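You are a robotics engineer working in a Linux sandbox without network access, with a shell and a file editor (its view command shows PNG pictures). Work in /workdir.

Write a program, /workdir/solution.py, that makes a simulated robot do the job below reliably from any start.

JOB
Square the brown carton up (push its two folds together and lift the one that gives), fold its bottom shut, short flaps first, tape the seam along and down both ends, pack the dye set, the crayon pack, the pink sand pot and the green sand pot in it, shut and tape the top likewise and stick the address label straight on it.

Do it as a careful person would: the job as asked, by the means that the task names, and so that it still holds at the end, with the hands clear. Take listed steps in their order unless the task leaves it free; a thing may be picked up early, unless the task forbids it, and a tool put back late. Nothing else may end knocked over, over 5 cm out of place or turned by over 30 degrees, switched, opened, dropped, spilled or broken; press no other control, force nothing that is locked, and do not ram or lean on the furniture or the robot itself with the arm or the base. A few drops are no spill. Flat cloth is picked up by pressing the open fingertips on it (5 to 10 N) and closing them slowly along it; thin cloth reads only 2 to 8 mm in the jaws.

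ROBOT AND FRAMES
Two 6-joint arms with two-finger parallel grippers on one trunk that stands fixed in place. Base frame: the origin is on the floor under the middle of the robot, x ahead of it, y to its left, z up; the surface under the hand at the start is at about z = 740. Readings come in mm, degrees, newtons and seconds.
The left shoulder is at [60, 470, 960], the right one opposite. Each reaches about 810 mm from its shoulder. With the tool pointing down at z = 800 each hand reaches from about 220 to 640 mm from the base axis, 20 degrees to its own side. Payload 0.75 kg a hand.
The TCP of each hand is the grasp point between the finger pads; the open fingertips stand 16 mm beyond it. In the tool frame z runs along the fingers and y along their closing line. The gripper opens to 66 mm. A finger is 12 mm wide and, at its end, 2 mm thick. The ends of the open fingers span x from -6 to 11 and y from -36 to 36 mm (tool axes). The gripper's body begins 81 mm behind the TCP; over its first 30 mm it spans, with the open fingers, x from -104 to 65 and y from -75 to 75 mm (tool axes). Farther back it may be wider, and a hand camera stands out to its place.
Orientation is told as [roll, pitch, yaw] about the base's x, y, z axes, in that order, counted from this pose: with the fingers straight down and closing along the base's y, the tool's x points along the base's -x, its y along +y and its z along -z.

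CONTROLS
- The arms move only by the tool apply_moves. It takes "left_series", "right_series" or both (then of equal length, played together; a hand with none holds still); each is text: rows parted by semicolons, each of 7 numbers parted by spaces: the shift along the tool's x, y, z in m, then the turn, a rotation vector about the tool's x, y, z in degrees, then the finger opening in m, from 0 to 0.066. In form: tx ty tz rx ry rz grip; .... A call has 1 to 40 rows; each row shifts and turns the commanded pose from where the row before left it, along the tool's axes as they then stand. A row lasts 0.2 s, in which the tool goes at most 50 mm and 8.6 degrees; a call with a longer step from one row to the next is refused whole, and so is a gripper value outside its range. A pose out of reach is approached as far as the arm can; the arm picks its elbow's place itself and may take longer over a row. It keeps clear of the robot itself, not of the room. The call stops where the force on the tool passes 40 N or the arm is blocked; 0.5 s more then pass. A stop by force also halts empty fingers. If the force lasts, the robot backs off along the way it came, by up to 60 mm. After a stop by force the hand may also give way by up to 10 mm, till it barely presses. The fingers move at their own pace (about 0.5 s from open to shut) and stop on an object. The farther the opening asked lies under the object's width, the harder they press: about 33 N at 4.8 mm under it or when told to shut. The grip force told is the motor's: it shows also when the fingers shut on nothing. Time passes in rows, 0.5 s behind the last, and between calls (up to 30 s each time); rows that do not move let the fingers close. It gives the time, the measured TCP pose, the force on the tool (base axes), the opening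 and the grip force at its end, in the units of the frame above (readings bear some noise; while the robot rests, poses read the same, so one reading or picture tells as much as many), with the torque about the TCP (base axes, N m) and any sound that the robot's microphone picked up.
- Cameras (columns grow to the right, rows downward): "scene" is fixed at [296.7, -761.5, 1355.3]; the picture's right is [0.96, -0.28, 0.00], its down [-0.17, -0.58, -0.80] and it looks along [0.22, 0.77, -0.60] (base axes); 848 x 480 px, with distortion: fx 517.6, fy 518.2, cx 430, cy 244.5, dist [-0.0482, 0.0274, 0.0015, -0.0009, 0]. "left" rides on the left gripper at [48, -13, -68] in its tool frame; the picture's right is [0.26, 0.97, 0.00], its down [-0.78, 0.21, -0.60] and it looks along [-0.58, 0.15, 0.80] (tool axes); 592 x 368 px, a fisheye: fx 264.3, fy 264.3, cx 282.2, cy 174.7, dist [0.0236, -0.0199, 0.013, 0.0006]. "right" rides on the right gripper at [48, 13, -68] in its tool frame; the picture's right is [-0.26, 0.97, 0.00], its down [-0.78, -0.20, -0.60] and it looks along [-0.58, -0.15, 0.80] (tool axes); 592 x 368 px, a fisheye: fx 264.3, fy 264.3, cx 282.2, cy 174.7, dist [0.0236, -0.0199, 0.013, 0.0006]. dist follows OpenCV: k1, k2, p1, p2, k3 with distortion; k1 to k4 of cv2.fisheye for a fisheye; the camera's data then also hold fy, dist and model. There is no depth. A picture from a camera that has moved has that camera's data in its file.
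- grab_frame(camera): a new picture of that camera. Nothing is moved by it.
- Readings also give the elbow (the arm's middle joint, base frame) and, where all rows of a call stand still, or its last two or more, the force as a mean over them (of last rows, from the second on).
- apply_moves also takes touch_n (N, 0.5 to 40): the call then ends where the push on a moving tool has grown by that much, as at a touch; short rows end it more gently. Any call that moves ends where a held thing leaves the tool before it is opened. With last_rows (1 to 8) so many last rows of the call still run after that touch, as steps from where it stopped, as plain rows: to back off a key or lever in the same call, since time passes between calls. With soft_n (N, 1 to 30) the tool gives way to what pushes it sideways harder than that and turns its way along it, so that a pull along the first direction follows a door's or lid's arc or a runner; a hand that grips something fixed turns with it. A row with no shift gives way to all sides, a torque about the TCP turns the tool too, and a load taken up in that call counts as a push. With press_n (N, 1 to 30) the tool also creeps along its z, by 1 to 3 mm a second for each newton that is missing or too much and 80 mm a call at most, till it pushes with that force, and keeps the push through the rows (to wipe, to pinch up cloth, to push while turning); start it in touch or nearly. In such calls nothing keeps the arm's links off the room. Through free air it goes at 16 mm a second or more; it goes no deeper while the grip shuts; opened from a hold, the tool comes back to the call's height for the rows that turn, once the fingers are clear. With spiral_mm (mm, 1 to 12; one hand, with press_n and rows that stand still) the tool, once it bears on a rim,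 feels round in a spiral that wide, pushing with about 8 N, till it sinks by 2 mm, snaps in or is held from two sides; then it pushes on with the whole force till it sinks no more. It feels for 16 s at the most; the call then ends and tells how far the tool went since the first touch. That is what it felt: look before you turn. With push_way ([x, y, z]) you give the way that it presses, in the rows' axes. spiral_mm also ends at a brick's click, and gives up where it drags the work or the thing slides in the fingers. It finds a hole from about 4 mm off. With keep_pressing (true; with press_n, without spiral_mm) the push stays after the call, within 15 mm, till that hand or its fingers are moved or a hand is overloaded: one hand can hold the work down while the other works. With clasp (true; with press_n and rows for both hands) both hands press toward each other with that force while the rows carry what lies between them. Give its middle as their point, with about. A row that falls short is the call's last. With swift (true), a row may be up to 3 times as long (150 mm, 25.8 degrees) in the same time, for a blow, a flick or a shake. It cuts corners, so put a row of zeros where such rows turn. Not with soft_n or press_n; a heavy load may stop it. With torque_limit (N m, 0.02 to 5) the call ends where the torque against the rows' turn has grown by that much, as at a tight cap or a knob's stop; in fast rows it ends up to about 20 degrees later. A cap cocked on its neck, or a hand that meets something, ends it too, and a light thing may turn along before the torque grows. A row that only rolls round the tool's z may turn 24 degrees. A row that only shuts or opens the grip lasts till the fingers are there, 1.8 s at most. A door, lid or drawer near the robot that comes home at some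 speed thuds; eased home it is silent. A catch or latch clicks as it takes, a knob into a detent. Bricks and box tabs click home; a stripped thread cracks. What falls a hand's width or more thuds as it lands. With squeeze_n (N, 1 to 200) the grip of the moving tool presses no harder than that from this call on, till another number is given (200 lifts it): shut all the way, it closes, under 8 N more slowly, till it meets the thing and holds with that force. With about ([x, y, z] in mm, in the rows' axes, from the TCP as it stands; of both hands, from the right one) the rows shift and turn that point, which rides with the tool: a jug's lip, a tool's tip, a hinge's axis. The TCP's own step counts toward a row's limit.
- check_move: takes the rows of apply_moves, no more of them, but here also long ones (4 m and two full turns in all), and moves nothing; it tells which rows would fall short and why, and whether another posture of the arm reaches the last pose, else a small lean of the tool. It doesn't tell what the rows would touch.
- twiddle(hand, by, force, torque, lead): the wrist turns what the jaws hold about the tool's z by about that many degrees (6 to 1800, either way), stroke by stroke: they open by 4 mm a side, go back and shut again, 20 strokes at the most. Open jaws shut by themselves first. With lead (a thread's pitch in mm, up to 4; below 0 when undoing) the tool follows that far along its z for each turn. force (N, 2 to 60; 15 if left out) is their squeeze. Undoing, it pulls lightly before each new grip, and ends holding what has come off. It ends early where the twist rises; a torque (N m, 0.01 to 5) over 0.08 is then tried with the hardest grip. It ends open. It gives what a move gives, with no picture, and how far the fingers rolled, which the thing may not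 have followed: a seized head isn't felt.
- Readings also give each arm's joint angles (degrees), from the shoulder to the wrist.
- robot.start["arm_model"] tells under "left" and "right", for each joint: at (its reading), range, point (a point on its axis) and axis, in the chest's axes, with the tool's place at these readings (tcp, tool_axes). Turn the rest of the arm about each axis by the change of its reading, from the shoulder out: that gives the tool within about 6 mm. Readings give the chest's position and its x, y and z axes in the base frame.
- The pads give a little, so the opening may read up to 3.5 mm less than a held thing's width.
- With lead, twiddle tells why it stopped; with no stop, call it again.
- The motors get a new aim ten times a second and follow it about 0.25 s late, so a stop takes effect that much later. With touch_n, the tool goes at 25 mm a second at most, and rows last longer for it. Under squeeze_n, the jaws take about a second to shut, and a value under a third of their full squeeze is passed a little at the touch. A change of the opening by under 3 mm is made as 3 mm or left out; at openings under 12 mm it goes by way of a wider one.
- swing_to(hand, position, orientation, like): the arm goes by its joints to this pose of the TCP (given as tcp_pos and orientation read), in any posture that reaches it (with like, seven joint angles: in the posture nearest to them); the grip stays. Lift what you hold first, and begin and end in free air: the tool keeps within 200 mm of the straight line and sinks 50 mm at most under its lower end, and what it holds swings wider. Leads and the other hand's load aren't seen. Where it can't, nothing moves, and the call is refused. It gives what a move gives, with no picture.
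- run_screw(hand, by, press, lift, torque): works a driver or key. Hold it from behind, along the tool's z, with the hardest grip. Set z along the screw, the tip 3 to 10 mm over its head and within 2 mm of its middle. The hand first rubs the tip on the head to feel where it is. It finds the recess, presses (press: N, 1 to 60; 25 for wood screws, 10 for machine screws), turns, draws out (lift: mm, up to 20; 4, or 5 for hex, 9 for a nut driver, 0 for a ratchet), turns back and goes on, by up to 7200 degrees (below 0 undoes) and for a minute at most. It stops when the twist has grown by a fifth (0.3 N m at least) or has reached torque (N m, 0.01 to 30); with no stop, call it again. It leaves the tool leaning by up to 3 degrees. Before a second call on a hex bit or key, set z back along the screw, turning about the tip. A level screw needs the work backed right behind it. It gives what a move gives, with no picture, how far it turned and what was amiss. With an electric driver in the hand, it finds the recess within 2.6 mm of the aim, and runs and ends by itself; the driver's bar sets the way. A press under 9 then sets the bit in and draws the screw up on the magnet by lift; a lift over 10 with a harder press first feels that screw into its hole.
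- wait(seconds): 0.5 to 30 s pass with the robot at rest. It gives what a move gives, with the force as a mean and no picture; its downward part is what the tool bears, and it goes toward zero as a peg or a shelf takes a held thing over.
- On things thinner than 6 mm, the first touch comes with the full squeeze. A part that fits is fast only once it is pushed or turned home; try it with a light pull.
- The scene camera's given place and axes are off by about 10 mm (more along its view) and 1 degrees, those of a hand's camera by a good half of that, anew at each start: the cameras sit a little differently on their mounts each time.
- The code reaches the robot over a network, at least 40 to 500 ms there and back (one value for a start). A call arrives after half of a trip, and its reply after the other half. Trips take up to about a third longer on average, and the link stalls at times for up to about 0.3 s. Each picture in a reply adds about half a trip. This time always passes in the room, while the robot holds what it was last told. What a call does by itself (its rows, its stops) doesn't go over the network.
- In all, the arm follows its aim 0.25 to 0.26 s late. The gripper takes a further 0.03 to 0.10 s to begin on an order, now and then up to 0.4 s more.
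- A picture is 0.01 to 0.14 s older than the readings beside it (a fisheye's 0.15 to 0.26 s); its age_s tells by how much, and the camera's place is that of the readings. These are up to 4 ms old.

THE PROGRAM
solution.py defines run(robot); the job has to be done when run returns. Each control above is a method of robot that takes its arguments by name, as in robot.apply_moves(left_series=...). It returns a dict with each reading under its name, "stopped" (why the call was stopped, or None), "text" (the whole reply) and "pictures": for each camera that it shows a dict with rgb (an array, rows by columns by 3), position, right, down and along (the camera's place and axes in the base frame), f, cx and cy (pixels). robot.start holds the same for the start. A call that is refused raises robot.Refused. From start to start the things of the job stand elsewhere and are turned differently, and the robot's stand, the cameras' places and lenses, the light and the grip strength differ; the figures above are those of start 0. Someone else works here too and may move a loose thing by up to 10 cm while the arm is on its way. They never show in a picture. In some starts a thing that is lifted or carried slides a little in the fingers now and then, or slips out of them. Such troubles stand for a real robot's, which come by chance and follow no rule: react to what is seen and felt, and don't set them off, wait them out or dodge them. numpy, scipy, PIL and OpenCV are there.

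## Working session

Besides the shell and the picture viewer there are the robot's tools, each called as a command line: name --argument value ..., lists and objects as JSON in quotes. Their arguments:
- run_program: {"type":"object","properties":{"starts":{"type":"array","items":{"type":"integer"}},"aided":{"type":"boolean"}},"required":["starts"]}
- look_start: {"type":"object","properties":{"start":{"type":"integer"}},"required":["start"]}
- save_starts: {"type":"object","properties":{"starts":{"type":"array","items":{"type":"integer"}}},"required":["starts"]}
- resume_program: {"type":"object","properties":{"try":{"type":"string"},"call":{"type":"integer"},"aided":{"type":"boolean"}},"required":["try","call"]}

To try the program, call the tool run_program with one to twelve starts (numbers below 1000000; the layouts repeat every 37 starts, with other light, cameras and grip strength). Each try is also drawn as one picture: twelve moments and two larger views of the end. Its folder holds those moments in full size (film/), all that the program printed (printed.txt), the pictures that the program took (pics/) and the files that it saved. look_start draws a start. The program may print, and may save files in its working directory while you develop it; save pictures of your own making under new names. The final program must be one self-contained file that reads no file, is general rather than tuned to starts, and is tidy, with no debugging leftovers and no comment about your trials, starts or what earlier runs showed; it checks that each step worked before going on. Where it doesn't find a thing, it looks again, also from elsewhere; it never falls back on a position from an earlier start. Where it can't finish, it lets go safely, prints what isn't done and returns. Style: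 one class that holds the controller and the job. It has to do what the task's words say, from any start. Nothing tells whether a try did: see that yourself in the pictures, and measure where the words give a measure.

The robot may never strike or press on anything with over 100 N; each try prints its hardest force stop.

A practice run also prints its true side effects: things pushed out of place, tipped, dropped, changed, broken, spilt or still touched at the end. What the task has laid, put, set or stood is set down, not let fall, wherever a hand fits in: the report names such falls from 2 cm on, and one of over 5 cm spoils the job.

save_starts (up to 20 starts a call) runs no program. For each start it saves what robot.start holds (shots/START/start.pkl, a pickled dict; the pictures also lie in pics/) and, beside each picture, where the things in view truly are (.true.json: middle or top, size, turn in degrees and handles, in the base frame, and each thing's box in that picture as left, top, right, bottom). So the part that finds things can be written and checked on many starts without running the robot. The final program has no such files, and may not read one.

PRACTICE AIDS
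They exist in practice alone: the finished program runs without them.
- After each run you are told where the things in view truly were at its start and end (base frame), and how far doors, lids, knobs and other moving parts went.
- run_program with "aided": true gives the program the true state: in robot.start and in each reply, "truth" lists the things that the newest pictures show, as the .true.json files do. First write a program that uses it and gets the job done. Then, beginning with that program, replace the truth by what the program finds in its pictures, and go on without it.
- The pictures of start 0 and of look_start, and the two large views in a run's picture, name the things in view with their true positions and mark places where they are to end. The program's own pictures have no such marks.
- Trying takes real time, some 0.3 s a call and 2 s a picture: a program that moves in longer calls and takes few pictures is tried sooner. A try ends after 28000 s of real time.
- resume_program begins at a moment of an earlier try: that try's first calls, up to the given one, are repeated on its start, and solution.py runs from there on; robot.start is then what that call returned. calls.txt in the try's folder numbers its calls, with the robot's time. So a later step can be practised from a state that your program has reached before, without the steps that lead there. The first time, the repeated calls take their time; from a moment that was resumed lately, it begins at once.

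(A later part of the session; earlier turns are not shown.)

```bash
cd /workdir && cat src/a_head.py src/b_geom.py src/c_init.py
```

```text
"""Makes up the carton, packs it, tapes it shut and labels it.

Lengths are in mm, angles in degrees, forces in N. A hand's pose is the place p of its fingertips and its axes R.
The carton's axes are a (along its seam, away from the left arm) and f (out of its back wall).
"""
from itertools import product

import cv2
import numpy as np
from scipy import sparse
from scipy.spatial.transform import Rotation

X, Y, Z = np.eye(3)
O = np.zeros(3)
HANDS = ("left", "right")
OTHER = dict(zip(HANDS, HANDS[::-1]))
MIRROR = {"left": np.array([1., -1, 1]), "right": np.ones(3)}
SHOULDER = np.array([60., -470, 960])
TIP = 16                                                   # from the TCP to the fingertips
LIMITS = np.array([[-175, -104, 2, -175, -105, -175], [175, 70, 178, 175, 126, 175.]])
STIFFNESS = np.array([72., 300, 260, 70, 90, 9])           # of the joints, N m / rad
FRICTION = np.array([.12, .1, .45, .17, .23, .22])         # how far each joint trails its aim, the shoulder by its load
SAG = np.array([0, .145, .08, .28, .21, 0])                # how far each joint gives under the arm's weight, by its load
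BENT = 30                                                  # the elbow's angle near full stretch

TABLE = 740.
LONG, WIDE = 113.5, 78.5                                   # from the carton's middle to the outside of its walls
FLAP = 74
CLASPED = 850                                              # the height at which the hands take the carton to turn it over
SEAM = -82                                                 # the bearing of the seam that suits the hands
RIM = {"bottom": 913.75, "top": 839.5, "open": 913.}       # height of the side that is up, once shut; of the open top flaps
GOODS = {"pink sand pot": (50, 50, 38), "green sand pot": (50, 50, 38), "dye set": (100, 50, 32), "crayon pack": (92, 52, 22)}
STOWED = {                                                 # u, v and height in the carton; the hand's lean along f, and its shift
    "dye set": (-18, 12, 11, 1, 26, 28), "crayon pack": (45, 15, 18, 1, 26, 28),
    "pink sand pot": (-9, 41, 38, 1, 12, 0), "green sand pot": (-9, -17, 38, -1, 12, 0)}
SIZES = {**GOODS, "flat carton": (374, 244, 13), "tape gun": (307, 125, 58), "label": (76, 114, 75)}
CELL = 5                                                   # of the grid on which things are searched for
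COLOURS = {                                                # ranges of hue, saturation and brightness, the table's being 1
    "pink": [(-42, -12, .18, 1, .55, 9)], "green": [(100, 145, .11, 1, .4, 9)], "purple": [(245, 290, .16, 1, .3, 9)],
    "orange": [(13, 28.5, .25, 1, .6, 9), (13, 35, .56, 1, 1.25, 9)], "brown": [(24, 44, .28, .85, .3, 1.45)],
    "red or orange": [(-8, 14, .3, 1, .35, 9), (0, 35, .53, 1, .3, 9)], "tape": [(10, 40, .42, 1, .12, 1.8)],
    "white": [(0, 360, 0, .14, 1.28, 9)], "grey": [(0, 360, 0, .055, .72, 1.22)], "dark": [(0, 360, 0, 1, 0, .5)]}


def vec(*v):
    return np.array(v, float)


def size(v):
    return float(np.linalg.norm(v))


def unit(v):
    return np.asarray(v, float) / np.linalg.norm(v, axis=-1, keepdims=True)


def sin(deg):
    return np.sin(np.radians(deg))


def cos(deg):
    return np.cos(np.radians(deg))


def wrap(deg, period=360):
    return (deg + period / 2) % period - period / 2


def turn(rotvec):
    """The matrix of a rotation vector in degrees."""
    return cv2.Rodrigues(np.radians(rotvec))[0]


def turn_of(R):
    return Rotation.from_matrix(R).as_rotvec(degrees=True)


def heading(deg):
    return vec(cos(deg), sin(deg), 0)


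def bearing(v):
    return float(np.degrees(np.arctan2(v[1], v[0])))


def frame(z, x):
    """Tool axes with the fingers along z and the camera's side toward x."""
    y = unit(np.cross(z, x))
    return np.column_stack([np.cross(y, unit(z)), y, unit(z)])


def lean(way, deg, side=1):
    """Fingers down, pointing deg toward way and closing across it; the camera trails (side 1) or leads (-1)."""
    return frame(sin(deg) * way - cos(deg) * Z, -side * (cos(deg) * way + sin(deg) * Z))


def goal(p=None, R=None, grip=None, push=None):
    """A waypoint of one hand; what is left out stays as it was."""
    return {k: v for k, v in dict(p=p, R=R, grip=grip, push=push).items() if v is not None}


def forward(hand, q):
    """Fingertips, tool axes, elbow and wrist at the joint angles q."""
    m = MIRROR[hand]
    R = turn(q[0] * Z) @ turn(q[1] * Y)
    elbow = SHOULDER + R @ vec(60, 0, 300)
    R = R @ turn(q[2] * Y)
    wrist = elbow + 300 * R[:, 2]
    R = R @ turn(q[3] * Z) @ turn(q[4] * Y) @ turn(q[5] * Z)
    return m * (wrist + (200 + TIP) * R[:, 2]), m[:, None] * R * m, m * elbow, m * wrist


def inverse(hand, p, R):
    """The joint angles for a pose, with the wrist bent down and bent up; none if it is out of reach."""
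    m = MIRROR[hand]
    R = m[:, None] * R * m
    w = m * p - (200 + TIP) * R[:, 2] - SHOULDER
    upper, fore, d = np.hypot(60, 300), 300., size(w)
    if not 50 < d < upper + fore - 1.5:
        return []
    crook = np.degrees(np.arctan2(60, 300))
    q1 = bearing(w)
    q2 = np.degrees(np.arccos(w[2] / d) - np.arccos((upper ** 2 + d ** 2 - fore ** 2) / (2 * upper * d))) - crook
    q3 = np.degrees(np.arccos((d ** 2 - upper ** 2 - fore ** 2) / (2 * upper * fore))) + crook
    W = (turn(q1 * Z) @ turn((q2 + q3) * Y)).T @ R
    q4, q5, q6 = bearing(W[:, 2]), np.degrees(np.arccos(np.clip(W[2, 2], -1, 1))), bearing((-W[2, 0], W[2, 1]))
    return [vec(q1, q2, q3, q4, q5, q6), vec(q1, q2, q3, wrap(q4 + 180), -q5, wrap(q6 + 180))]


def jacobian(hand, q, lever=O):
    """Shift (mm) of a point that rides with the hand, and turn of the tool (degrees), for a degree of each joint."""
    m = MIRROR[hand]
    p, R, elbow, wrist = forward(hand, q)
    fore = turn(q[0] * Z) @ turn((q[1] + q[2]) * Y)
    axes = vec(Z, fore[:, 1], fore[:, 1], fore[:, 2], fore @ turn(q[3] * Z) @ Y, m * R[:, 2]) * m * m[1]
    arms = p + R @ lever - vec(m * SHOULDER, m * SHOULDER, elbow, wrist, wrist, wrist)
    return np.vstack([np.radians(np.cross(axes, arms)).T, axes.T])


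def spare(q):
    """How far the joints are from their nearest limit."""
    return min((q - LIMITS[0]).min(), (LIMITS[1] - q).min()) - 4


def bend_of(view, angle):
    """The factor by which a fisheye stretches an angle (radians) off its axis."""
    return 1 + sum(k * angle ** (2 * i + 2) for i, k in enumerate(view["dist"]))


def pixels(view, lines):
    """Where sight lines, in the camera's axes, lie in its picture."""
    out = np.hypot(lines[..., 0], lines[..., 1]) + 1e-9
    angle = np.arctan2(out, lines[..., 2])
    return lines[..., :2] * (view["f"] * angle * bend_of(view, np.minimum(angle, 1.3)) / out)[..., None] + (view["cx"], view["cy"])


def sight_lines(view, points):
    flat = (points - (view["cx"], view["cy"])) / view["f"]
    angle = out = np.hypot(*flat.T) + 1e-9
    for _ in range(8):
        angle = out / bend_of(view, angle)
    return np.column_stack([flat * (np.sin(angle) / out)[:, None], np.cos(angle)])


def block(p, yaw, dims, **more):
    """A cuboid with the middle of its underside at p."""
    return dict(p=p, yaw=yaw, dims=vec(*dims), **more)


def corners(b, count=2):
    """Points of a block: its corners, or a finer grid."""
    grid = np.stack(np.meshgrid(*[np.linspace(-.5, .5, count)] * 2, (0, 1)), -1).reshape(-1, 3)
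    return b["p"] + grid * b["dims"] @ turn(b["yaw"] * Z).T


def box(u0, u1, v0, v1, w0, w1):
    return vec(*[(u, v, w) for u in (u0, u1) for v in (v0, v1) for w in (w0, w1)])


def drum(u, v, radius, w0, w1):
    return vec(*[(u + radius * cos(t), v + radius * sin(t), w) for t in range(0, 360, 20) for w in (w0, w1)])


def tube(slant, low, high):
    """The carton's four walls, about the middle of the back one."""
    ring = vec((112, 0), (-112, 0), (-112 - 150 * cos(slant), -155 * sin(slant)), (112 - 150 * cos(slant), -155 * sin(slant)))
    return vec(*[[(*ring[k], z) for k in (i - 1, i) for z in (low, high)] for i in range(4)])


def carton_parts(form, angle):
    """The carton from its middle on the table: lying or standing with walls aslant, or square with its long flaps raised."""
    if form == "lying":
        return (tube(angle, -122, 122) + (150 * cos(angle), 155 * sin(angle) + 2, 0))[..., [0, 2, 1]]
    if form == "standing":
        return tube(angle, 0, 246) + (0, 77, 0)
    high, inner = RIM[form] - TABLE, max(77 - FLAP * cos(angle), 0)
    return [np.vstack([box(-LONG, LONG, -WIDE, WIDE, 0, high), box(-109, 109, -inner, inner, high, high + FLAP * sin(angle))])]


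def lain(points, roll, pitch, height):
    return points @ turn(-roll * X) @ turn(-pitch * Y) + height * Z


def box_lies(length, width, height):
    """A box lying flat, on its edge and on its end."""
    lies = {FLAT: (length, width, height), "on edge": (length, height, width), "on end": (width, height, length)}
    return {lie: [corners(block(O, 0, dims))] for lie, dims in lies.items()}


def floor_grid(height):
    return np.stack(np.broadcast_arrays(np.arange(150, 800, CELL)[:, None], np.arange(-800, 620, CELL), height), -1)


def gap(points, blocks):
    """How near the points come to the blocks; below 0, how far they lie within."""
    nearest = np.inf
    for b in blocks:
        out = np.abs((points - b["p"]) @ turn(b["yaw"] * Z) - b["dims"] * Z / 2) - b["dims"] / 2
        nearest = min(nearest, (np.linalg.norm(np.maximum(out, 0), axis=1) + np.minimum(out[:, :2].max(1), 0) * (out[:, 2] <= 0)).min())
    return nearest


def fingers(opening):
    """Points on the outside of the fingers, in the tool's axes."""
    return vec(*[(x, side * (opening / 2 + 2 + .38 * h), -h) for h in (0, 15, 30, 50, 75)
                 for x in (-6 - .29 * h, 11 + .23 * h) for side in (-1, 1)])


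BODY = np.vstack([corners(block(vec(-8, 0, -125), 0, (55, 154, 30)), 4),       # the fingers' rail
                  corners(block(vec(45, 0, -115), 0, (40, 52, 25))),           # the hand's camera
                  corners(block(vec(-74, 0, -165), 0, (77, 60, 53)), 3)])      # the bracket opposite
WRIST = np.vstack([drum(0, 0, 38, -h - 25, -h)[::5] for h in (150, 200)])
GUN_AXES = lean(X, 37).T                                                       # of the held tape gun, in the tool's axes
ROLLER = vec(180, -33, 20)                                                     # from the fingertips, in the gun's axes
TAPE = [drum(0, 0, 12.5, -24, 24), drum(-108, 58, 50, -24, 24),                # on the gun, from its roller
        np.vstack([drum(0, 0, 10, -24, 24), drum(-71, 88, 1, -24, 24)])]
GUN = [drum(32.5, 8.5, 50.5, -24, 23), box(-153, -20, -26, -7.5, -15, 15),     # roll, handle and loose tape, from its middle
       np.vstack([drum(70, 38, 1, -24, 21), drum(141, -50, 10, -24, 21)])]
GUN_BACK = [np.maximum(drum(40, 10, 42, -24, -16), (0, 24, -99)),               # what its plate leaves to be seen
            box(-153, -44, -26, -7.5, -15, 15)]
FLAT = (0, 0, 29)                                                              # how a thing lies: its roll, pitch and height
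GUN_LIES = FLAT, (-90, -20.5, 49), (-90, 48, 85), (90, -7, 45), (180, 0, 28)
LOOKS = {                                                                      # colour, its height, and convex parts that show it
    "pink sand pot": ("pink", 36, {FLAT: [drum(0, 0, 24, 0, 38)]}),
    "green sand pot": ("green", 36, {FLAT: [drum(0, 0, 24, 0, 38)]}),
    "dye set": ("purple", 30, box_lies(*GOODS["dye set"])),
    "crayon pack": ("orange", 20, box_lies(*GOODS["crayon pack"])),
    "flat carton": ("brown", 10, {FLAT: [box(-187, 187, -122, 122, 2, 10)]}),
    "tape gun": ("red or orange", 46, {lie: [lain(part, *lie) for part in (GUN_BACK if lie[0] == 180 else GUN)] for lie in GUN_LIES}),
    "label": ("white", 75, {FLAT: [box(-38, 38, -57, 57, 75, 75)]})}
DECK = block(vec(-125, 0, 0), 0, (600, 1400, 830))


class Packer:
    """The controller and the job."""

    def __init__(self, robot):
        self.robot, self.reply, self.heard = robot, robot.start, ""
        self.error = {h: np.zeros(12) for h in HANDS}          # joint offsets, then the camera's shift and turn
        self.trim = {h: np.zeros(6) for h in HANDS}
        self.lever = {h: O for h in HANDS}                     # where a push acts, in the tool's axes
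        self.state = {h: dict(grip=66.) for h in HANDS}
        self.slant, self.trouble = 2, ""                       # of the carton's walls; what last went wrong
        self.stiffness = 0                                     # how often the flat carton has stayed shut
        self.aim, self.unsure, self.things, self.grey, self.gun_home = {}, set(), {}, {}, None
        self.trail, self.creased = [], False                   # the held tape gun's way out; whether the back flap is folded
        for h in HANDS:
            self.resync(h)
```

```bash
cd /workdir && cat src/d_arm.py src/e_sight.py
```

```text
    # ------------------------------------------------------------------ arms

    def call(self, name, **args):
        try:
            reply = getattr(self.robot, name)(**args)
        except self.robot.Refused as refusal:
            self.halt(refusal)
        if "left_tcp_pos" in reply:
            self.reply = reply
        self.heard += str(reply.get("heard", ""))
        return reply

    def halt(self, why):
        """A stop sets the aims of both arms anew."""
        for hand in HANDS:
            self.resync(hand)
        raise RuntimeError(why)

    def read_joints(self, hand):
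        return np.delete(vec(*self.reply[hand + "_joint angles"]), 2)

    def pose(self, hand):
        """Where the hand truly is, as far as the calibration knows."""
        return forward(hand, self.read_joints(hand) + self.error[hand][:6])[:2]

    def opening(self, hand):
        return self.reply[hand + "_grip_width"]

    def force(self, hand):
        return vec(*self.reply[hand + "_wrist_force"])

    def want(self, hand):
        return self.state[hand]["p"]

    def lack(self, hand):
        return size(self.pose(hand)[0] - self.want(hand))

    def resync(self, hand):
        """After a stop the arm's aim is only roughly known: it holds the hand where it stands."""
        q = self.read_joints(hand) + self.error[hand][:6]
        self.state[hand].update(zip("pR", forward(hand, q)), q=q, push=O, way=np.zeros(6))
        self.trim[hand] = np.zeros(6)
        self.aim[hand] = self.aim_for(hand, self.state[hand])
        self.unsure.add(hand)

    def take_aim(self, hand):
        """In free air, tells the arm outright the aim that it is thought to have."""
        p, R = self.aim[hand]
        angles = Rotation.from_matrix(R * vec(-1, 1, -1)).as_euler("xyz", degrees=True)
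        self.call("swing_to", hand=hand, position=p.tolist(), orientation=angles.tolist(), like=self.reply[hand + "_joint angles"])
        self.unsure.discard(hand)

    def solve(self, hand, p, R, near=None, bend=0):
        """Joint angles within the limits for a pose, nearest to near; bend picks the wrist's side. None if there are none."""
        near = self.state[hand]["q"] if near is None else near
        found = [q for q in inverse(hand, p, R) if spare(q) > 0 and q[4] * bend >= 0]
        return min(found, key=lambda q: np.abs(q - near)[3:].sum(), default=None)

    def follow(self, hand, p, R, near):
        """Joint angles for a pose that the arm comes to smoothly from near."""
        found = [near + wrap(q - near) for q in inverse(hand, p, R)]
        return min(found, key=lambda q: np.abs(q - near)[3:].sum(), default=None)

    def line(self, hand, a, b, rows):
        """Joint angles along the straight way from state a to state b; the wrist rolls the way that its limits allow."""
        D = a["R"].T @ b["R"]
        axis = np.cross(Z, D[:, 2])
        swing = unit(axis) * np.degrees(np.arctan2(size(axis), D[2, 2])) if size(axis) > 1e-8 else O
        short = turn_of(turn(-swing) @ D)[2]
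        for roll in (short, short - np.copysign(360, short))[:1 + (abs(short) > 60)]:
            path = [a["q"]]
            for t in np.arange(1, rows + 1) / rows:
                q = self.follow(hand, a["p"] + (b["p"] - a["p"]) * t, a["R"] @ turn(swing * t) @ turn(roll * t * Z), path[-1])
                if q is None or spare(q) < -2:
                    break
                path.append(q)
            else:
                return path
        return self.arc(hand, a, b, rows, 0)

    def steady(self, path):
        """Whether the wrist keeps away from its straight posture, where its joints would whirl."""
        return min(abs(q[4]) for q in path) > 10

    def arc(self, hand, a, b, rows, bend):
        """Joint angles along a way on which the working point goes straight and the wrist turns evenly, but not while straight."""
        q = self.solve(hand, b["p"], b["R"], a["q"], bend)
        if q is None:
            raise RuntimeError(f"the {hand} hand can't reach {np.round(b['p'])}")
        path, lever = np.linspace(a["q"], q, rows + 1), self.lever[hand]
        if a["q"][4] * q[4] < 0:
            pace = np.cumsum(np.clip(abs(path[1:, 4] + path[:-1, 4]) / 24 - .5, .05, 1))
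            path[1:, 3::2] = path[0, 3::2] + np.outer(pace / pace[-1], (q - path[0])[3::2])
        for q, point in zip(path[1:-1], np.linspace(a["p"] + a["R"] @ lever, b["p"] + b["R"] @ lever, rows + 1)[1:]):
            for _ in range(6):
                p, R = forward(hand, q)[:2]
                J = jacobian(hand, q, lever)[:3, :3]
                q[:3] += np.linalg.solve(J.T @ J + np.eye(3), J.T @ (point - p - R @ lever))
                q[2] = max(q[2], min(a["q"][2], path[-1][2], BENT))
        return list(path)

    def plan(self, paths, step=35., spin=7., fly=None):
        """The states of the hands row by row. With fly (the wrist's bend, or 0) the arms go by their joints."""
        paths = {h: [p] if isinstance(p, dict) else p for h, p in paths.items()}
        states = {h: [self.state[h]] for h in paths}
        for i in range(max(map(len, paths.values()))):
            ends = {h: (states[h][-1], {**states[h][-1], **(p[i] if i < len(p) else {})}) for h, p in paths.items()}

            straight = {h: fly is None and self.steady(self.line(h, *ends[h], 8)) for h in paths}

            def route(h, n):
                return self.line(h, *ends[h], n) if straight[h] else self.arc(h, *ends[h], n, fly or 0)

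            rows = 1
            for h, (a, b) in ends.items():
                qs = route(h, 8)
                poses = [forward(h, q)[:2] for q in qs]
                rows = max(rows, size(b["push"] - a["push"]) / 5, np.abs(np.diff(qs, axis=0)).max() * 8 / (2 * spin),
                           *(8 * max(size(p1 - p0) / step, size(turn_of(R0.T @ R1)) / spin)
                             for (p0, R0), (p1, R1) in zip(poses, poses[1:])))
            rows = int(np.ceil(rows - 1e-3))
            for h, (a, b) in ends.items():
                for k, q in enumerate(route(h, rows)[1:], 1):
                    last = states[h][-1]
                    states[h].append(dict(zip("pR", forward(h, q)), q=q, grip=b["grip"],
                                          push=a["push"] + (b["push"] - a["push"]) * k / rows,
                                          way=np.clip(last["way"] + (q - last["q"]) / .12, -1, 1)))
        return {h: s[1:] for h, s in states.items()}

    def aim_for(self, hand, state):
        """The aim that brings the soft, offset joints to a state and makes the hand push as it says."""
        load = jacobian(hand, state["q"], -130 * Z)[2]
        q = state["q"] - self.error[hand][:6] + self.trim[hand] + SAG * load + state["way"] * FRICTION * vec(1, abs(load[1]), 1, 1, 1, 1)
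        if state["push"].any():
            torque = np.degrees(jacobian(hand, state["q"], self.lever[hand])[:3].T @ state["push"])
            q = q + np.degrees(torque / 1000 / STIFFNESS)
        p, R = forward(hand, q)[:2]
        return p - TIP * R[:, 2], R

    def utmost(self, hand, way):
        """How hard a hand can push that way on what it bears on: if its aim leads much farther, the arm counts as blocked."""
        idle, pushing = (self.aim_for(hand, {**self.state[hand], "push": push})[0] for push in (O, way))
        lead = size(self.aim[hand][0] - self.reply[hand + "_tcp_pos"])
        return self.state[hand]["push"] @ way + (49 - lead) / size(pushing - idle)

    def move(self, left=None, right=None, step=35., spin=7., fly=None, hold=0, tries=3):
        """Takes the hands through their waypoints. A stop on the way is an error; a flight that goes astray is planned anew."""
        states = self.plan({h: p for h, p in zip(HANDS, (left, right)) if p is not None}, step, spin, fly)
        rows, last = [], dict(self.aim)
        for now in zip(*(s + s[-1:] * hold for s in states.values())):
            now = dict(zip(states, now))
            aims = {h: self.aim_for(h, s) for h, s in now.items()}
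            steps = {h: (p - last[h][0], turn_of(last[h][1].T @ R)) for h, (p, R) in aims.items()}
            parts = 1 + int(max(max(size(d) / 49, size(r) / 8.4) for d, r in steps.values()))
            for t in np.arange(1, parts + 1) / parts:
                rows.append({h: (last[h][0] + d * t, last[h][1] @ turn(r * t), now[h]) for h, (d, r) in steps.items()})
            last.update(aims)
        for first in range(0, len(rows), 40):
            series = {}
            for h in states:
                text = []
                for p, R, self.state[h] in (row[h] for row in rows[first:first + 40]):
                    p0, R0 = self.aim[h]
                    numbers = (*R0.T @ (p - p0) / 1000, *turn_of(R0.T @ R), self.state[h]["grip"] / 1000)
                    text.append(" ".join(f"{v:.6f}" for v in numbers))
                    self.aim[h] = p, R
                series[h + "_series"] = ";".join(text)
            reply = self.call("apply_moves", **series)
            short = [k for k in reply if "out of reach" in k]
            if short and not reply["stopped"] and fly is not None and tries > 1:
                for h in states:
                    self.resync(h)
                    self.take_aim(h)
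                return self.move(left, right, step, spin, fly, hold, tries - 1)
            if reply["stopped"] or short:
                self.halt(reply["stopped"] or short[0])
        for h in states:
            self.state[h]["q"] = self.follow(h, self.want(h), self.state[h]["R"], self.read_joints(h))

    def go(self, hand, *path, **options):
        self.move(**{hand: list(path)}, **options)

    def ease_off(self, hand):
        """Lifts fingertips that bear on the table just clear of it."""
        for _ in range(3):
            if self.force(hand)[2] > 12:
                self.go(hand, goal(self.want(hand) + 2.5 * Z))

    def set_down(self, hand, p):
        """Lowers what a hand holds to p; if it has slid in the fingers, it may land a little sooner."""
        try:
            self.go(hand, goal(p, push=O), step=7, hold=1)
        except RuntimeError as trouble:
            self.check(size(self.want(hand) - p) < 35, trouble)

    def wait_for(self, done, seconds):
        for _ in range(int(seconds / 1.5)):
            if done():
                break
            self.call("wait", seconds=1.2)
        return done()

    def settle(self, *hands, tolerance=1.5):
        """Takes up what the hands, in free air, still lack of their places."""
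        weight = vec(1, 1, 1, 3, 3, 3)
        for _ in range(3):
            off = [h for h in hands if self.lack(h) > tolerance]
            if not off:
                break
            for h in off:
                (p, R), state = self.pose(h), self.state[h]
                J = jacobian(h, state["q"]) * weight[:, None]
                lack = np.linalg.solve(J.T @ J + np.eye(6), J.T @ (np.r_[state["p"] - p, turn_of(state["R"] @ R.T)] * weight))
                big = np.abs(lack) > .08
                self.trim[h] = np.clip(self.trim[h] + lack * big, -1.5, 1.5)
                state["way"] = np.where(big, np.sign(lack), state["way"])
            self.move(**{h: goal() for h in off}, hold=1)
            tolerance += .7

    def reaches(self, hand, p, R, bend=0):
        """Whether the hand gets to a pose with its elbow still bent and its wrist off the robot's deck."""
        q = self.solve(hand, p, R, bend=bend)
        if q is None or q[2] < BENT:
            return False
        wrist = forward(hand, q)[3]
        return gap(p + BODY @ R.T, [DECK]) > 18 and (wrist[0] > 215 or wrist[2] > 885)

    def ease(self, hand, obstacles, *poses):
        """How well a hand gets to some poses, by its room and by its joints' reserve; below 0 if it hardly does."""
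        if not all(self.reaches(hand, g["p"], g["R"], 1) for g in poses):
            return -99
        joints = [self.solve(hand, g["p"], g["R"], bend=1) for g in poses]
        room = min(gap(g["p"] + np.vstack([fingers(g["grip"]), BODY, WRIST]) @ g["R"].T, obstacles) for g in poses)
        reserve = min(min(q[2] - BENT, spare(q) - 3, q[4] - 14, 25) for q in joints)
        unwinds = np.ptp(joints, axis=0).max() > 220
        return min(room - 4, 12) + reserve / 5 - 50 * (room < 4) - 14 * (reserve < 0) - 30 * unwinds

    def fly(self, left=None, right=None, over=None, bend=1, **options):
        """Takes hands far through free air: up to the height over, across, and down to their goals."""
        goals = {h: g for h, g in zip(HANDS, (left, right)) if g is not None}
        path = {h: [g] for h, g in goals.items()}
        if over:
            for h, g in goals.items():
                self.trim[h] = np.zeros(6)
                path[h] = [self.raised(h, self.state[h], over), self.raised(h, g, over, bend), g]
            self.move(**{h: goal(p[0]["p"], p[0]["R"], push=O) for h, p in path.items()}, fly=0)
            path = {h: p[1:] for h, p in path.items()}
            for h in goals:
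                if h in self.unsure or self.lack(h) > 12:
                    self.take_aim(h)
        self.move(**path, fly=bend, **options)

    def raised(self, hand, pose, height, bend=0):
        """A pose lifted to a height; it is drawn toward the shoulder and turned upright as far as the arm needs."""
        R = pose["R"]
        for _ in range(8):
            p = vec(*pose["p"][:2], max(pose["p"][2], height))
            wrist = p - (200 + TIP) * R[:, 2] - MIRROR[hand] * SHOULDER
            excess = size(wrist[:2]) - np.sqrt(597 ** 2 - wrist[2] ** 2)
            if excess > 0 and p[2] > pose["p"][2]:
                p[:2] -= unit(wrist[:2]) * excess
            if self.solve(hand, p, R, bend=bend) is not None:
                break
            R = turn(turn_of(self.rest(hand)["R"] @ R.T) / 6) @ R
        return goal(p, R, pose.get("grip"), pose.get("push"))

    # ------------------------------------------------------------------ cameras

    def look(self, hand):
        """Takes a picture with a resting hand's camera."""
        picture = self.call("grab_frame", camera=hand)["pictures"][hand]
        q = self.read_joints(hand)
        p, R = forward(hand, q)[:2]
        axes = np.column_stack([picture[k] for k in ("right", "down", "along")])
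        return dict(picture, hand=hand, q=q, opening=self.opening(hand), mount=(R.T @ (picture["position"] - p), R.T @ axes))

    def camera(self, view):
        """The calibrated place and axes of the camera that took a picture."""
        error = self.error[view["hand"]]
        p, R = forward(view["hand"], view["q"] + error[:6] + view.get("play", 0))[:2]
        return p + R @ (view["mount"][0] + error[6:9]), R @ turn(error[9:]) @ view["mount"][1]

    def facing(self, hand, p, target, side):
        """A waypoint at p, or as near as the hand gets, from which its camera, on the side with that bearing, sees target."""
        for _ in range(20):
            R = frame(target - p, heading(side)) @ turn(18 * Y)
            if self.reaches(hand, p, R, 1):
                break
            p = p + .12 * (self.rest(hand)["p"] - p) * (1, 1, 0)
        return goal(p, R, 66)

    def rest(self, hand):
        return goal(MIRROR[hand] * vec(400, -330, 1000), lean(X, 5), 66)

    def survey(self):
        """Circles both hands over the table and photographs it from many postures."""
        views = []
        for k, side in enumerate((50, -30, 20, -70, -10, 40, -55, 70)):
            out = vec(70 * cos(45 * k), 140 * sin(45 * k), 90 * (k % 2))
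            self.fly(self.facing("left", vec(360, 200, 945) + out, vec(450, 110 + out[1] / 2, TABLE), 180 + side),
                     self.facing("right", vec(360, -300, 945) + out, vec(450, -280 + out[1] / 2, TABLE), 180 - side),
                     over=None if k else 1000, hold=2)
            views += map(self.look, HANDS)
        return views

    def matches(self, views):
        """The sight lines, in the cameras' axes, of the spots that two pictures have in common, and those pictures' numbers."""
        sift, spots, found = cv2.SIFT_create(1200, contrastThreshold=.02), [], []
        for view in views:
            grey = cv2.cvtColor(view["rgb"], cv2.COLOR_RGB2GRAY)
            lit = cv2.blur(grey, (9, 9)) > .4 * np.percentile(grey, 75)
            points, marks = sift.detectAndCompute(grey, cv2.erode(np.uint8(lit), np.ones((5, 5))))
            lines = sight_lines(view, vec(*[k.pt for k in points]) - .25)
            origin, axes = self.camera(view)
            spots.append((origin, lines, lines @ axes.T, np.sqrt(marks / marks.sum(1, keepdims=True))))
        for i, (origin_i, own_i, lines_i, marks_i) in enumerate(spots):
            for j, (origin_j, own_j, lines_j, marks_j) in enumerate(spots[:i]):
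                base = unit(origin_j - origin_i)
                possible = (abs(unit(np.cross(lines_i, base)) @ lines_j.T) < .2) & ((lines_i @ base)[:, None] > lines_j @ base - .1)
                unlike = np.sqrt(np.maximum(2 - 2 * possible * (marks_i @ marks_j.T), 0))
                best, (first, second) = unlike.argmin(1), np.partition(unlike, 1, axis=1)[:, :2].T
                good = (first < np.minimum(.72 * second, .45)) & (unlike.argmin(0)[best] == np.arange(len(best)))
                found.append((own_i[good], own_j[best[good]], np.tile([i, j], (good.sum(), 1))))
        return [np.vstack(column) for column in zip(*found)]

    def calibrate(self, views):
        """Finds the joints' offsets and the cameras' mounts with which the pictures' sight lines meet, those of the table on it."""
        def misses(a, b, base):
            """By how many pixels two sight lines miss each other, and how high over the first camera they come nearest."""
            na, nb, across = np.cross(base, a), np.cross(base, b), np.cross(a, b)
            return np.stack([views[0]["f"] * (na * b).sum(1) / np.sqrt((na ** 2 + nb ** 2).sum(1)),
                             a[:, 2] * (nb * across).sum(1) / ((across ** 2).sum(1) + 1e-6)])

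        own_a, own_b, pairs = self.matches(views)
        n, e = len(views), 1e-4
        x, effect = np.zeros(24 + 6 * n), np.zeros((6 * n, 24 + 6 * n))
        prior = 1 / np.r_[[1.5, 1, 1, 2.5, 2.5, 2.5, 5, 5, 5, .5, .5, .5] * 2, [.08] * 6 * n] ** 2
        for i, view in enumerate(views):
            rows, k = slice(6 * i, 6 * i + 6), 12 * HANDS.index(view["hand"])
            effect[rows, k:k + 6] = effect[rows, 24 + 6 * i:30 + 6 * i] = jacobian(view["hand"], view["q"], view["mount"][0])
            effect[rows, k + 6:k + 12] = np.kron(np.eye(2), forward(view["hand"], view["q"])[1])
        cells = np.repeat(np.arange(2 * len(pairs)), 12), np.tile((6 * pairs[:, :, None] + np.arange(6)).ravel(), 2)
        for scale in (20, 15, 10, 7, 5, 4, 3, 2, 1.5, 1, 1, 1, 1, 1, 1):
            origins, axes = (np.array(v)[pairs] for v in zip(*map(self.camera, views)))
            a, b = np.einsum("nij,nj->ni", axes[:, 0], own_a), np.einsum("nij,nj->ni", axes[:, 1], own_b)
            base = origins[:, 1] - origins[:, 0]
            off = misses(a, b, base)
            shift, turn_a, turn_b = (np.stack([(misses(*nudged(e * d)) - off) / e for d in np.eye(3)], -1) for nudged in (
                lambda d: (a, b, base + d), lambda d: (a @ turn(d).T, b, base), lambda d: (a, b @ turn(d).T, base)))
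            off[1] += origins[:, 0, 2] - TABLE
            weight = np.tile(1 / (1 + (off[0] / scale) ** 2) / scale, (2, 1))
            weight[1] *= (scale < 3) * (abs(off[1]) < 5) * (abs((a * b).sum(1)) < .98) / (1 + (off[1] / 2 / scale) ** 2)
            slopes = np.dstack([vec(O, Z)[:, None] - shift, turn_a, shift, turn_b]) * weight[..., None]
            J = sparse.csr_matrix((slopes.ravel(), cells), (off.size, 6 * n))
            x -= np.linalg.solve(effect.T @ (J.T @ J @ effect) + np.diag(prior), effect.T @ (J.T @ (weight * off).ravel()) + prior * x)
            self.error = dict(zip(HANDS, x[:24].reshape(2, 12).copy()))
            for view, play in zip(views, x[24:].reshape(n, 6).copy()):
                view["play"] = play
        for hand in HANDS:
            self.resync(hand)
        self.check(np.mean(abs(off[0]) < 1.5) > .5, "the pictures of the table don't agree")
```

```bash
cd /workdir && cat src/f_find.py src/j_job.py
```

```text
    # ------------------------------------------------------------------ finding things

    def balance(self, views):
        """Takes the table's grey as the measure of each camera's colours."""
        for hand in HANDS:
            seen = np.vstack([self.sample(v, v["rgb"], floor_grid(TABLE)[30:75, 40:220]).reshape(-1, 3) for v in views if v["hand"] == hand])
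            top = seen.max(1)
            self.grey[hand] = np.median(seen[(top > .6 * np.percentile(top, 75)) & (np.ptp(seen, axis=1) < .22 * top)], axis=0)

    def sample(self, view, image, points):
        origin, axes = self.camera(view)
        return cv2.remap(image, np.float32(pixels(view, (points - origin) @ axes)), None, cv2.INTER_LINEAR)

    def evidence(self, view, colour):
        """A picture of 1 where it shows the colour, of -1 where it shows another, and of 0 where it tells nothing."""
        rgb = cv2.GaussianBlur(np.float32(view["rgb"] / self.grey[view["hand"]]), (3, 3), .7)
        hue, strength, light = cv2.split(cv2.cvtColor(rgb, cv2.COLOR_RGB2HSV))

        def shows(name):
            return np.any([((hue - h0) % 360 <= h1 - h0) & (s0 <= strength) & (strength <= s1) & (v0 <= light) & (light <= v1)
                           for h0, h1, s0, s1, v0, v1 in COLOURS[name]], axis=0)

        own = cv2.morphologyEx(np.uint8(shows(colour)), cv2.MORPH_CLOSE, np.ones((3, 3)))
        enclosed = cv2.drawContours(0 * own, cv2.findContours(own, cv2.RETR_EXTERNAL, cv2.CHAIN_APPROX_SIMPLE)[0], -1, 1, cv2.FILLED)
        silent = enclosed | shows("dark") | shows("white") & (colour != LOOKS["tape gun"][0])
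        return np.float32(np.where(own, 1, np.where(silent, 0, -1)))

    def plan_view(self, views, colour, height):
        """What the pictures tell of a colour at each place over the table."""
        layers = np.array([self.sample(v, self.evidence(v, colour), floor_grid(height)) for v in views])
        return layers.sum(0) / (abs(layers).sum(0) + .5)

    def fit(self, views, colour, shape, guess, steps, rounds=3):
        """Varies the numbers of a shape, a list of convex parts, till its outline covers the colour best in all pictures.

        Gives the numbers, the share (from -1 to 1) by which the pictures agree inside that outline, and the sum of that.
        """
        points, sights = np.vstack(shape(*guess)), []
        middle, radius = (points.min(0) + points.max(0)) / 2, size(np.ptp(points, axis=0)) / 2 + 30
        for view in views:
            origin, axes = self.camera(view)
            axes, half = frame(middle - origin, axes[:, 0]), np.tan(np.arcsin(min(radius / size(middle - origin), .88)))
            lines = np.stack(np.broadcast_arrays(*np.meshgrid(*[np.linspace(-half, half, 201)] * 2), 1), -1)
            sights.append((origin, axes, half, self.sample(view, self.evidence(view, colour), origin + lines @ axes.T)))

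        def covered(numbers):
            parts, inside = shape(*numbers), []
            for origin, axes, half, seen in sights:
                mask = np.zeros((201, 201), np.uint8)
                for part in parts:
                    P = (part - origin) @ axes
                    cv2.fillConvexPoly(mask, cv2.convexHull(np.int32(1600 * (P[:, :2] / np.maximum(P[:, 2:], 5) / half + 1))), 1, shift=4)
                inside.append(seen[mask > 0])
            return np.concatenate(inside)

        best, score = vec(*guess), covered(guess).sum()
        moves = np.diag(steps)[np.nonzero(steps)]
        for scale in (4, 2, 1, .5, .25):
            for _ in range(12):
                before = score
                for move in np.vstack([moves, -moves]) * scale:
                    tried = covered(best + move).sum()
                    if tried > score:
                        best, score = best + move, tried
                if score == before:
                    break
        if rounds > 1 and abs(np.vstack(shape(*best)) - points).max() > 20:
            return self.fit(views, colour, shape, best, steps, rounds - 1)
        inside = covered(best)
        return best, score / (abs(inside).sum() + .1 * len(inside) / len(views) + 1), score

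    def locate(self, views, name, within=np.inf):
        """Searches for a thing, anywhere and however it lies, or near where it was. Notes and gives it as a block, or gives None."""
        colour, height, lies = LOOKS[name]
        seen, places, found = self.plan_view(views, colour, TABLE + height), floor_grid(TABLE).reshape(-1, 3), []
        was, gun, yaws = self.things.get(name, block(O, 0, O)), name == "tape gun", range(0, 360, 10)
        near = np.linalg.norm(places - was["p"], axis=1) < within
        if gun:
            near &= (places[:, 0] > self.edges[0] + 15) & (places[:, 1] < -100)
        if within < np.inf:
            lies, yaws = {FLAT: lies[FLAT]}, yaws if name in GOODS else was["yaw"] + np.arange(-40, 41, 10)
        for lie, parts in lies.items():
            def shape(x, y, yaw):
                return [vec(x, y, TABLE) + part @ turn(yaw * Z).T for part in parts]

            tries = []
            for yaw in yaws:
                mask = np.zeros((101, 101), np.float32)
                for part in shape(0, 0, yaw):
                    cv2.fillConvexPoly(mask, cv2.convexHull(np.int32(part[:, 1::-1] / CELL + 50.5)), 1)
                mask = 1.7 * mask - .7 * cv2.dilate(mask, np.ones((7, 7)))
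                match = cv2.filter2D(seen, -1, mask, borderType=cv2.BORDER_CONSTANT).ravel()[near]
                tries.append((match.max(), *places[near][match.argmax(), :2], yaw))
            numbers, share, score = self.fit(views, colour, shape, max(tries)[1:], (2, 2, 0 if "pot" in name else 2))
            found.append((score * abs(share), share, *numbers, lie))
        _, share, x, y, yaw, lie = max(found, key=lambda fit: fit[0])
        if share < (.3 if gun else .15):
            return None
        yaw = wrap(yaw) if gun else wrap(yaw + 60, 180) - 60 if name == "flat carton" else wrap(yaw + 90, 180) - 90
        dims = SIZES[name] if gun or lie == FLAT else np.ptp(lies[lie][0], axis=0)
        self.things[name] = block(vec(x, y, TABLE), yaw, dims, lie=lie)
        return self.things[name]

    def search(self, hand, name):
        """Looks for a thing from high over the hand's half of the table, and from other places if that doesn't show it."""
        views, m = [], MIRROR[hand]
        for stands in (((440, -560, 160), (250, -430, 180), (440, -300, 200), (400, -150, 220)),
                       ((300, -620, 200), (520, -440, 220), (280, -250, 150))):
            for x, y, side in stands:
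                self.fly(**{hand: self.facing(hand, m * vec(330, y, 1050), m * vec(x, y, TABLE), m[1] * side)}, over=1040, hold=2)
                views.append(self.look(hand))
            if self.locate(views, name):
                return self.things[name]
        raise RuntimeError(f"the {name} isn't to be seen")

    def hover(self, hand, name, pose, over):
        """Takes a hand to its waypoint pose(thing) over a thing and finds that anew. Gives it, or None if it has been moved."""
        before = pose(self.things[name])
        self.fly(**{**{h: self.rest(h) for h in HANDS if not self.state[h]["push"].any()}, hand: before}, over=over, hold=2)
        thing = self.locate([self.look(hand)], name, 130)
        if not thing:
            self.search(hand, name)
        elif size(pose(thing)["p"] - before["p"]) < 14 and size(turn_of(pose(thing)["R"].T @ before["R"])) < 10:
            return thing
        return None

    def look_at(self, centre, aside=-50, hands=HANDS):
        """Pictures of a place on the carton from its ends."""
        self.fly(**{h: self.facing(h, centre + vec(aside, -190, 170) * MIRROR[h], centre, 225 * MIRROR[h][1]) for h in hands},
                 over=centre[2] + 130, hold=2)
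        return list(map(self.look, hands))

    def find_carton(self, form, angle=0, hands=HANDS):
        """Corrects the carton's place. Gives the angle of its walls or of its long flaps."""
        def shape(x, y, yaw, angle):
            return [vec(x, y, TABLE) + part @ turn(yaw * Z).T for part in carton_parts(form, angle)]

        points, views = np.vstack(shape(*self.middle[:2], self.yaw, angle)), []
        for aside in (-50, 20):
            views += self.look_at(vec(*points.mean(0)[:2], points[:, 2].max() - 70), aside, hands)
            (x, y, yaw, angle), share, _ = self.fit(views, "brown", shape, (*self.middle[:2], self.yaw, angle), (2, 2, 1, 2))
            if share > .7 and len(views) > 1:
                break
        self.check(share > .6, "the carton isn't where and as it should be")
        self.set_carton(vec(x, y), yaw)
        return angle

    def table_edges(self, views):
        """The x of the table's front edge and the y of its left edge."""
        seen, grid = self.plan_view(views, "grey", TABLE), floor_grid(TABLE)
        front = np.cumsum(np.percentile(seen[:40, 60:226], 85, axis=1)).argmin()
        left = 200 + np.cumsum(np.percentile(seen[front + 4:front + 50], 70, axis=0)[200:]).argmax()
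        return grid[front, left, :2]

    # ------------------------------------------------------------------ the job

    def check(self, good, trouble):
        if not good:
            raise RuntimeError(trouble)

    def attempt(self, action):
        """Tells whether an action worked, and keeps its trouble if not."""
        try:
            action()
        except Exception as trouble:
            self.trouble = str(trouble)
            print(f"That didn't work: {trouble}")
            return False
        return True

    def persist(self, action, tries, look_again=None):
        """Tries an action till it works; after each failure the hands let go."""
        for left in reversed(range(tries)):
            if self.attempt(action):
                return
            self.check(left, self.trouble)
            self.let_go()
            if look_again:
                look_again()

    def let_go(self):
        """Puts the tape gun down, opens the fingers where they hold something and lifts both hands clear."""
        if self.lever["right"].any():
            self.leave_gun()
        self.move(*[goal(grip=min(self.opening(h) + 25, 66), push=O) for h in HANDS], hold=2)
        self.fly(*[self.raised(h, self.state[h], self.want(h)[2] + 40) for h in HANDS], bend=0, step=15)
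        self.fly(*map(self.rest, HANDS), over=1020)

    def take_stock(self):
        """Calibrates the arms and finds everything on the table."""
        views = self.survey()
        self.calibrate(views)
        self.balance(views)
        self.edges = self.table_edges(views)
        for name in LOOKS:
            if not self.locate(views, name):
                self.search("right" if name in ("tape gun", "flat carton") else "left", name)
        label, self.flat = self.things["label"], self.things.pop("flat carton")
        self.things["feeder"] = block(label["p"] + 26 * heading(label["yaw"] + 90), label["yaw"], (120, 118, 74))

    def fixtures(self):
        return [self.things[name] for name in ("label", "feeder", "tape gun")]

    def choose_station(self):
        """Where the carton is worked on, how far left of that it is packed, and where it lands for that. Gives the zones this takes."""
        def zone(u, v, length, width, swing=0):
            return block(self.spot(u, v, TABLE), SEAM + swing, (length, width, 99))

        def room(*zones):
            return min(18, *(gap(corners(b, 7), zones) for b in self.fixtures()))

        found = []
        for x, y in product(range(350, 411, 10), range(-50, 21, 10)):
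            self.set_carton(vec(x, y), SEAM)
            above = [(vec(*g["p"][:2], 943) - d * self.a, g["R"], d) for g in map(self.stowed, GOODS) for d in range(0, 120, 10)]
            aside = max((d + 10 for p, R, d in above if not self.reaches("left", p, R)), default=0)
            zones = [zone(0, 0, 280, 116, swing) for swing in (0, 45, 90, 135)]
            zones += [zone(30, 0, 400, 170), zone(-aside, 0, 240, 170), zone(-277, -24, 76, 68)]
            cost = abs(x - 378) / 4 + abs(y + 5) / 6 + max(self.edges[0] + 100 - x, 0) / 2 - 2 * room(*zones, zone(-220, 0, 30, 136))
            found.append((cost, x, y, aside, zones))
        _, x, y, self.aside, zones = min(found)
        self.station = vec(x, y, 0)
        self.set_carton(self.station, SEAM)
        self.open_carton = self.outline(-self.aside, RIM["open"], 14)
        self.landing = max((-self.aside, 0, 40, 80), key=lambda u: room(zone(u, 17, 526, 126)))
        return zones + [zone(self.landing, -11, 526, 66)]

    def squaring_ease(self, flat, obstacles):
        """How well the hands can square the carton up where it lies. The stiffer it proves, the more a short lever counts."""
        a, (x, y, _) = heading(flat["yaw"]), flat["p"]
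        near, far = flat["p"] - 195 * a, flat["p"] + 197 * a
        room = min(gap(corners(b, 7), [flat]) for b in obstacles)
        lever = (flat["p"] - SHOULDER) @ heading(flat["yaw"] + 90)
        return (min(self.ease("left", obstacles, goal(near, lean(a, 30), 66), goal(near + 11 * Z, lean(a, 52), 66)),
                    self.ease("right", obstacles, goal(far, lean(-a, 42), 66)), 4 * room - 8, 13)
                - max(abs(flat["yaw"] + 90) - 7, 0) - max(abs(x - 440) - 35, 0) / 4 - max(self.edges[0] + 110 - x, -190 - y, 0) / 4
                - self.stiffness * max(lever - 340, 0) / 8)

    def choose_place(self, obstacles):
        """Where the carton is squared up."""
        found = [(self.squaring_ease(self.flat, obstacles), -1, self.flat)]
        for x, y, yaw in product(range(380, 481, 20), range(-240, -39, 20), (-97, -90, -83)):
            place = block(vec(x, y, TABLE), yaw, self.flat["dims"])
            cost = size(place["p"] - self.flat["p"]) / 60 + abs(yaw + 90) / 7 + abs(x - 440) / 40 + 3
            found.append((self.squaring_ease(place, obstacles) - cost, len(found), place))
        return max(found)[2]

    def make_room(self):
        """Moves the goods out of the way of the carton and the hands."""
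        flat = self.flat
        self.place = place = self.choose_place(self.fixtures())
        zones = [block(flat["p"] + t * (place["p"] - flat["p"]), flat["yaw"] + t * (place["yaw"] - flat["yaw"]), (380, 250, 99))
                 for t in np.linspace(0, 1, 5)]
        zones += self.choose_station() + [{**place, "dims": vec(680, 110, 99)}]
        for _ in range(16):
            amiss = [name for name in GOODS if gap(corners(self.things[name], 4), zones[1:]) < 3
                     or self.packing_grip(name, self.things[name])[0] < 0]
            if not amiss:
                return
            self.clear(sorted(amiss, key=lambda name: 6 * ("pot" in name) - self.parking_grip(name, self.things[name])[0]), zones)
        raise RuntimeError("the goods don't get out of the way")

    def open_up(self):
        """Slides the flat carton to its place, opens it and stands it up."""
        self.set_carton(self.flat["p"] - 75 * heading(self.flat["yaw"]), self.flat["yaw"])
        for _ in range(12):
            self.slant = self.find_carton("lying", self.slant)
            self.flat = {**self.flat, "p": self.spot(75, 0, TABLE), "yaw": self.yaw}
            if self.slant > 20:
                self.stand_up(self.slant, np.minimum(self.station, 385) + 120 * heading(SEAM), SEAM)
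                return
            if size(self.flat["p"] - self.place["p"]) > 15 or abs(self.yaw - self.place["yaw"]) > 4:
                self.drag(self.flat, self.place)
                continue
            if not self.attempt(self.square_up):
                self.let_go()
                self.place = self.choose_place(self.others())
                self.stiffness += 1
            self.slant = 30
        raise RuntimeError("the carton doesn't open")

    def find_standing(self):
        self.slant = self.find_carton("standing", self.slant)

    def erect(self):
        """Opens the carton and stands it up, bottom up. If it slips on the way, it may have landed either way."""
        for _ in range(5):
            if not self.attempt(self.open_up):
                self.let_go()
            if self.attempt(self.find_standing):
                return
        raise RuntimeError("the carton doesn't stand")

    def fill(self):
        """Turns the carton over and packs it."""
        self.persist(self.lift_carton, 3)
        self.turn_over(self.station + self.landing * heading(SEAM))
        if self.landing + self.aside:
            self.shove("right", self.landing + self.aside)
        self.find_open()
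        for name in STOWED:
            self.pack(name)
        del self.things["carton"]
        if self.aside:
            self.shove("left", self.aside)
        self.find_carton("open")

    def steps(self):
        return [("finding the things", self.take_stock), ("making room", self.make_room), ("squaring the carton up", self.erect),
                ("folding the bottom", lambda: self.shut("bottom")), ("taping the bottom", lambda: self.tape("bottom")),
                ("packing", self.fill), ("folding the top", lambda: self.shut("top")), ("taping the top", lambda: self.tape("top")),
                ("putting the tape gun back", self.restore_gun), ("sticking the label on", self.label)]

    def work(self):
        """Does the steps in their order, as far as they succeed, and takes the hands away."""
        steps = self.steps()
        while steps and self.attempt(steps[0][1]):
            steps.pop(0)
        print("Not done: " + ", ".join(name for name, _ in steps) if steps else "The carton is packed, taped and labelled.")
        self.attempt(self.let_go)


def run(robot):
    Packer(robot).work()
```

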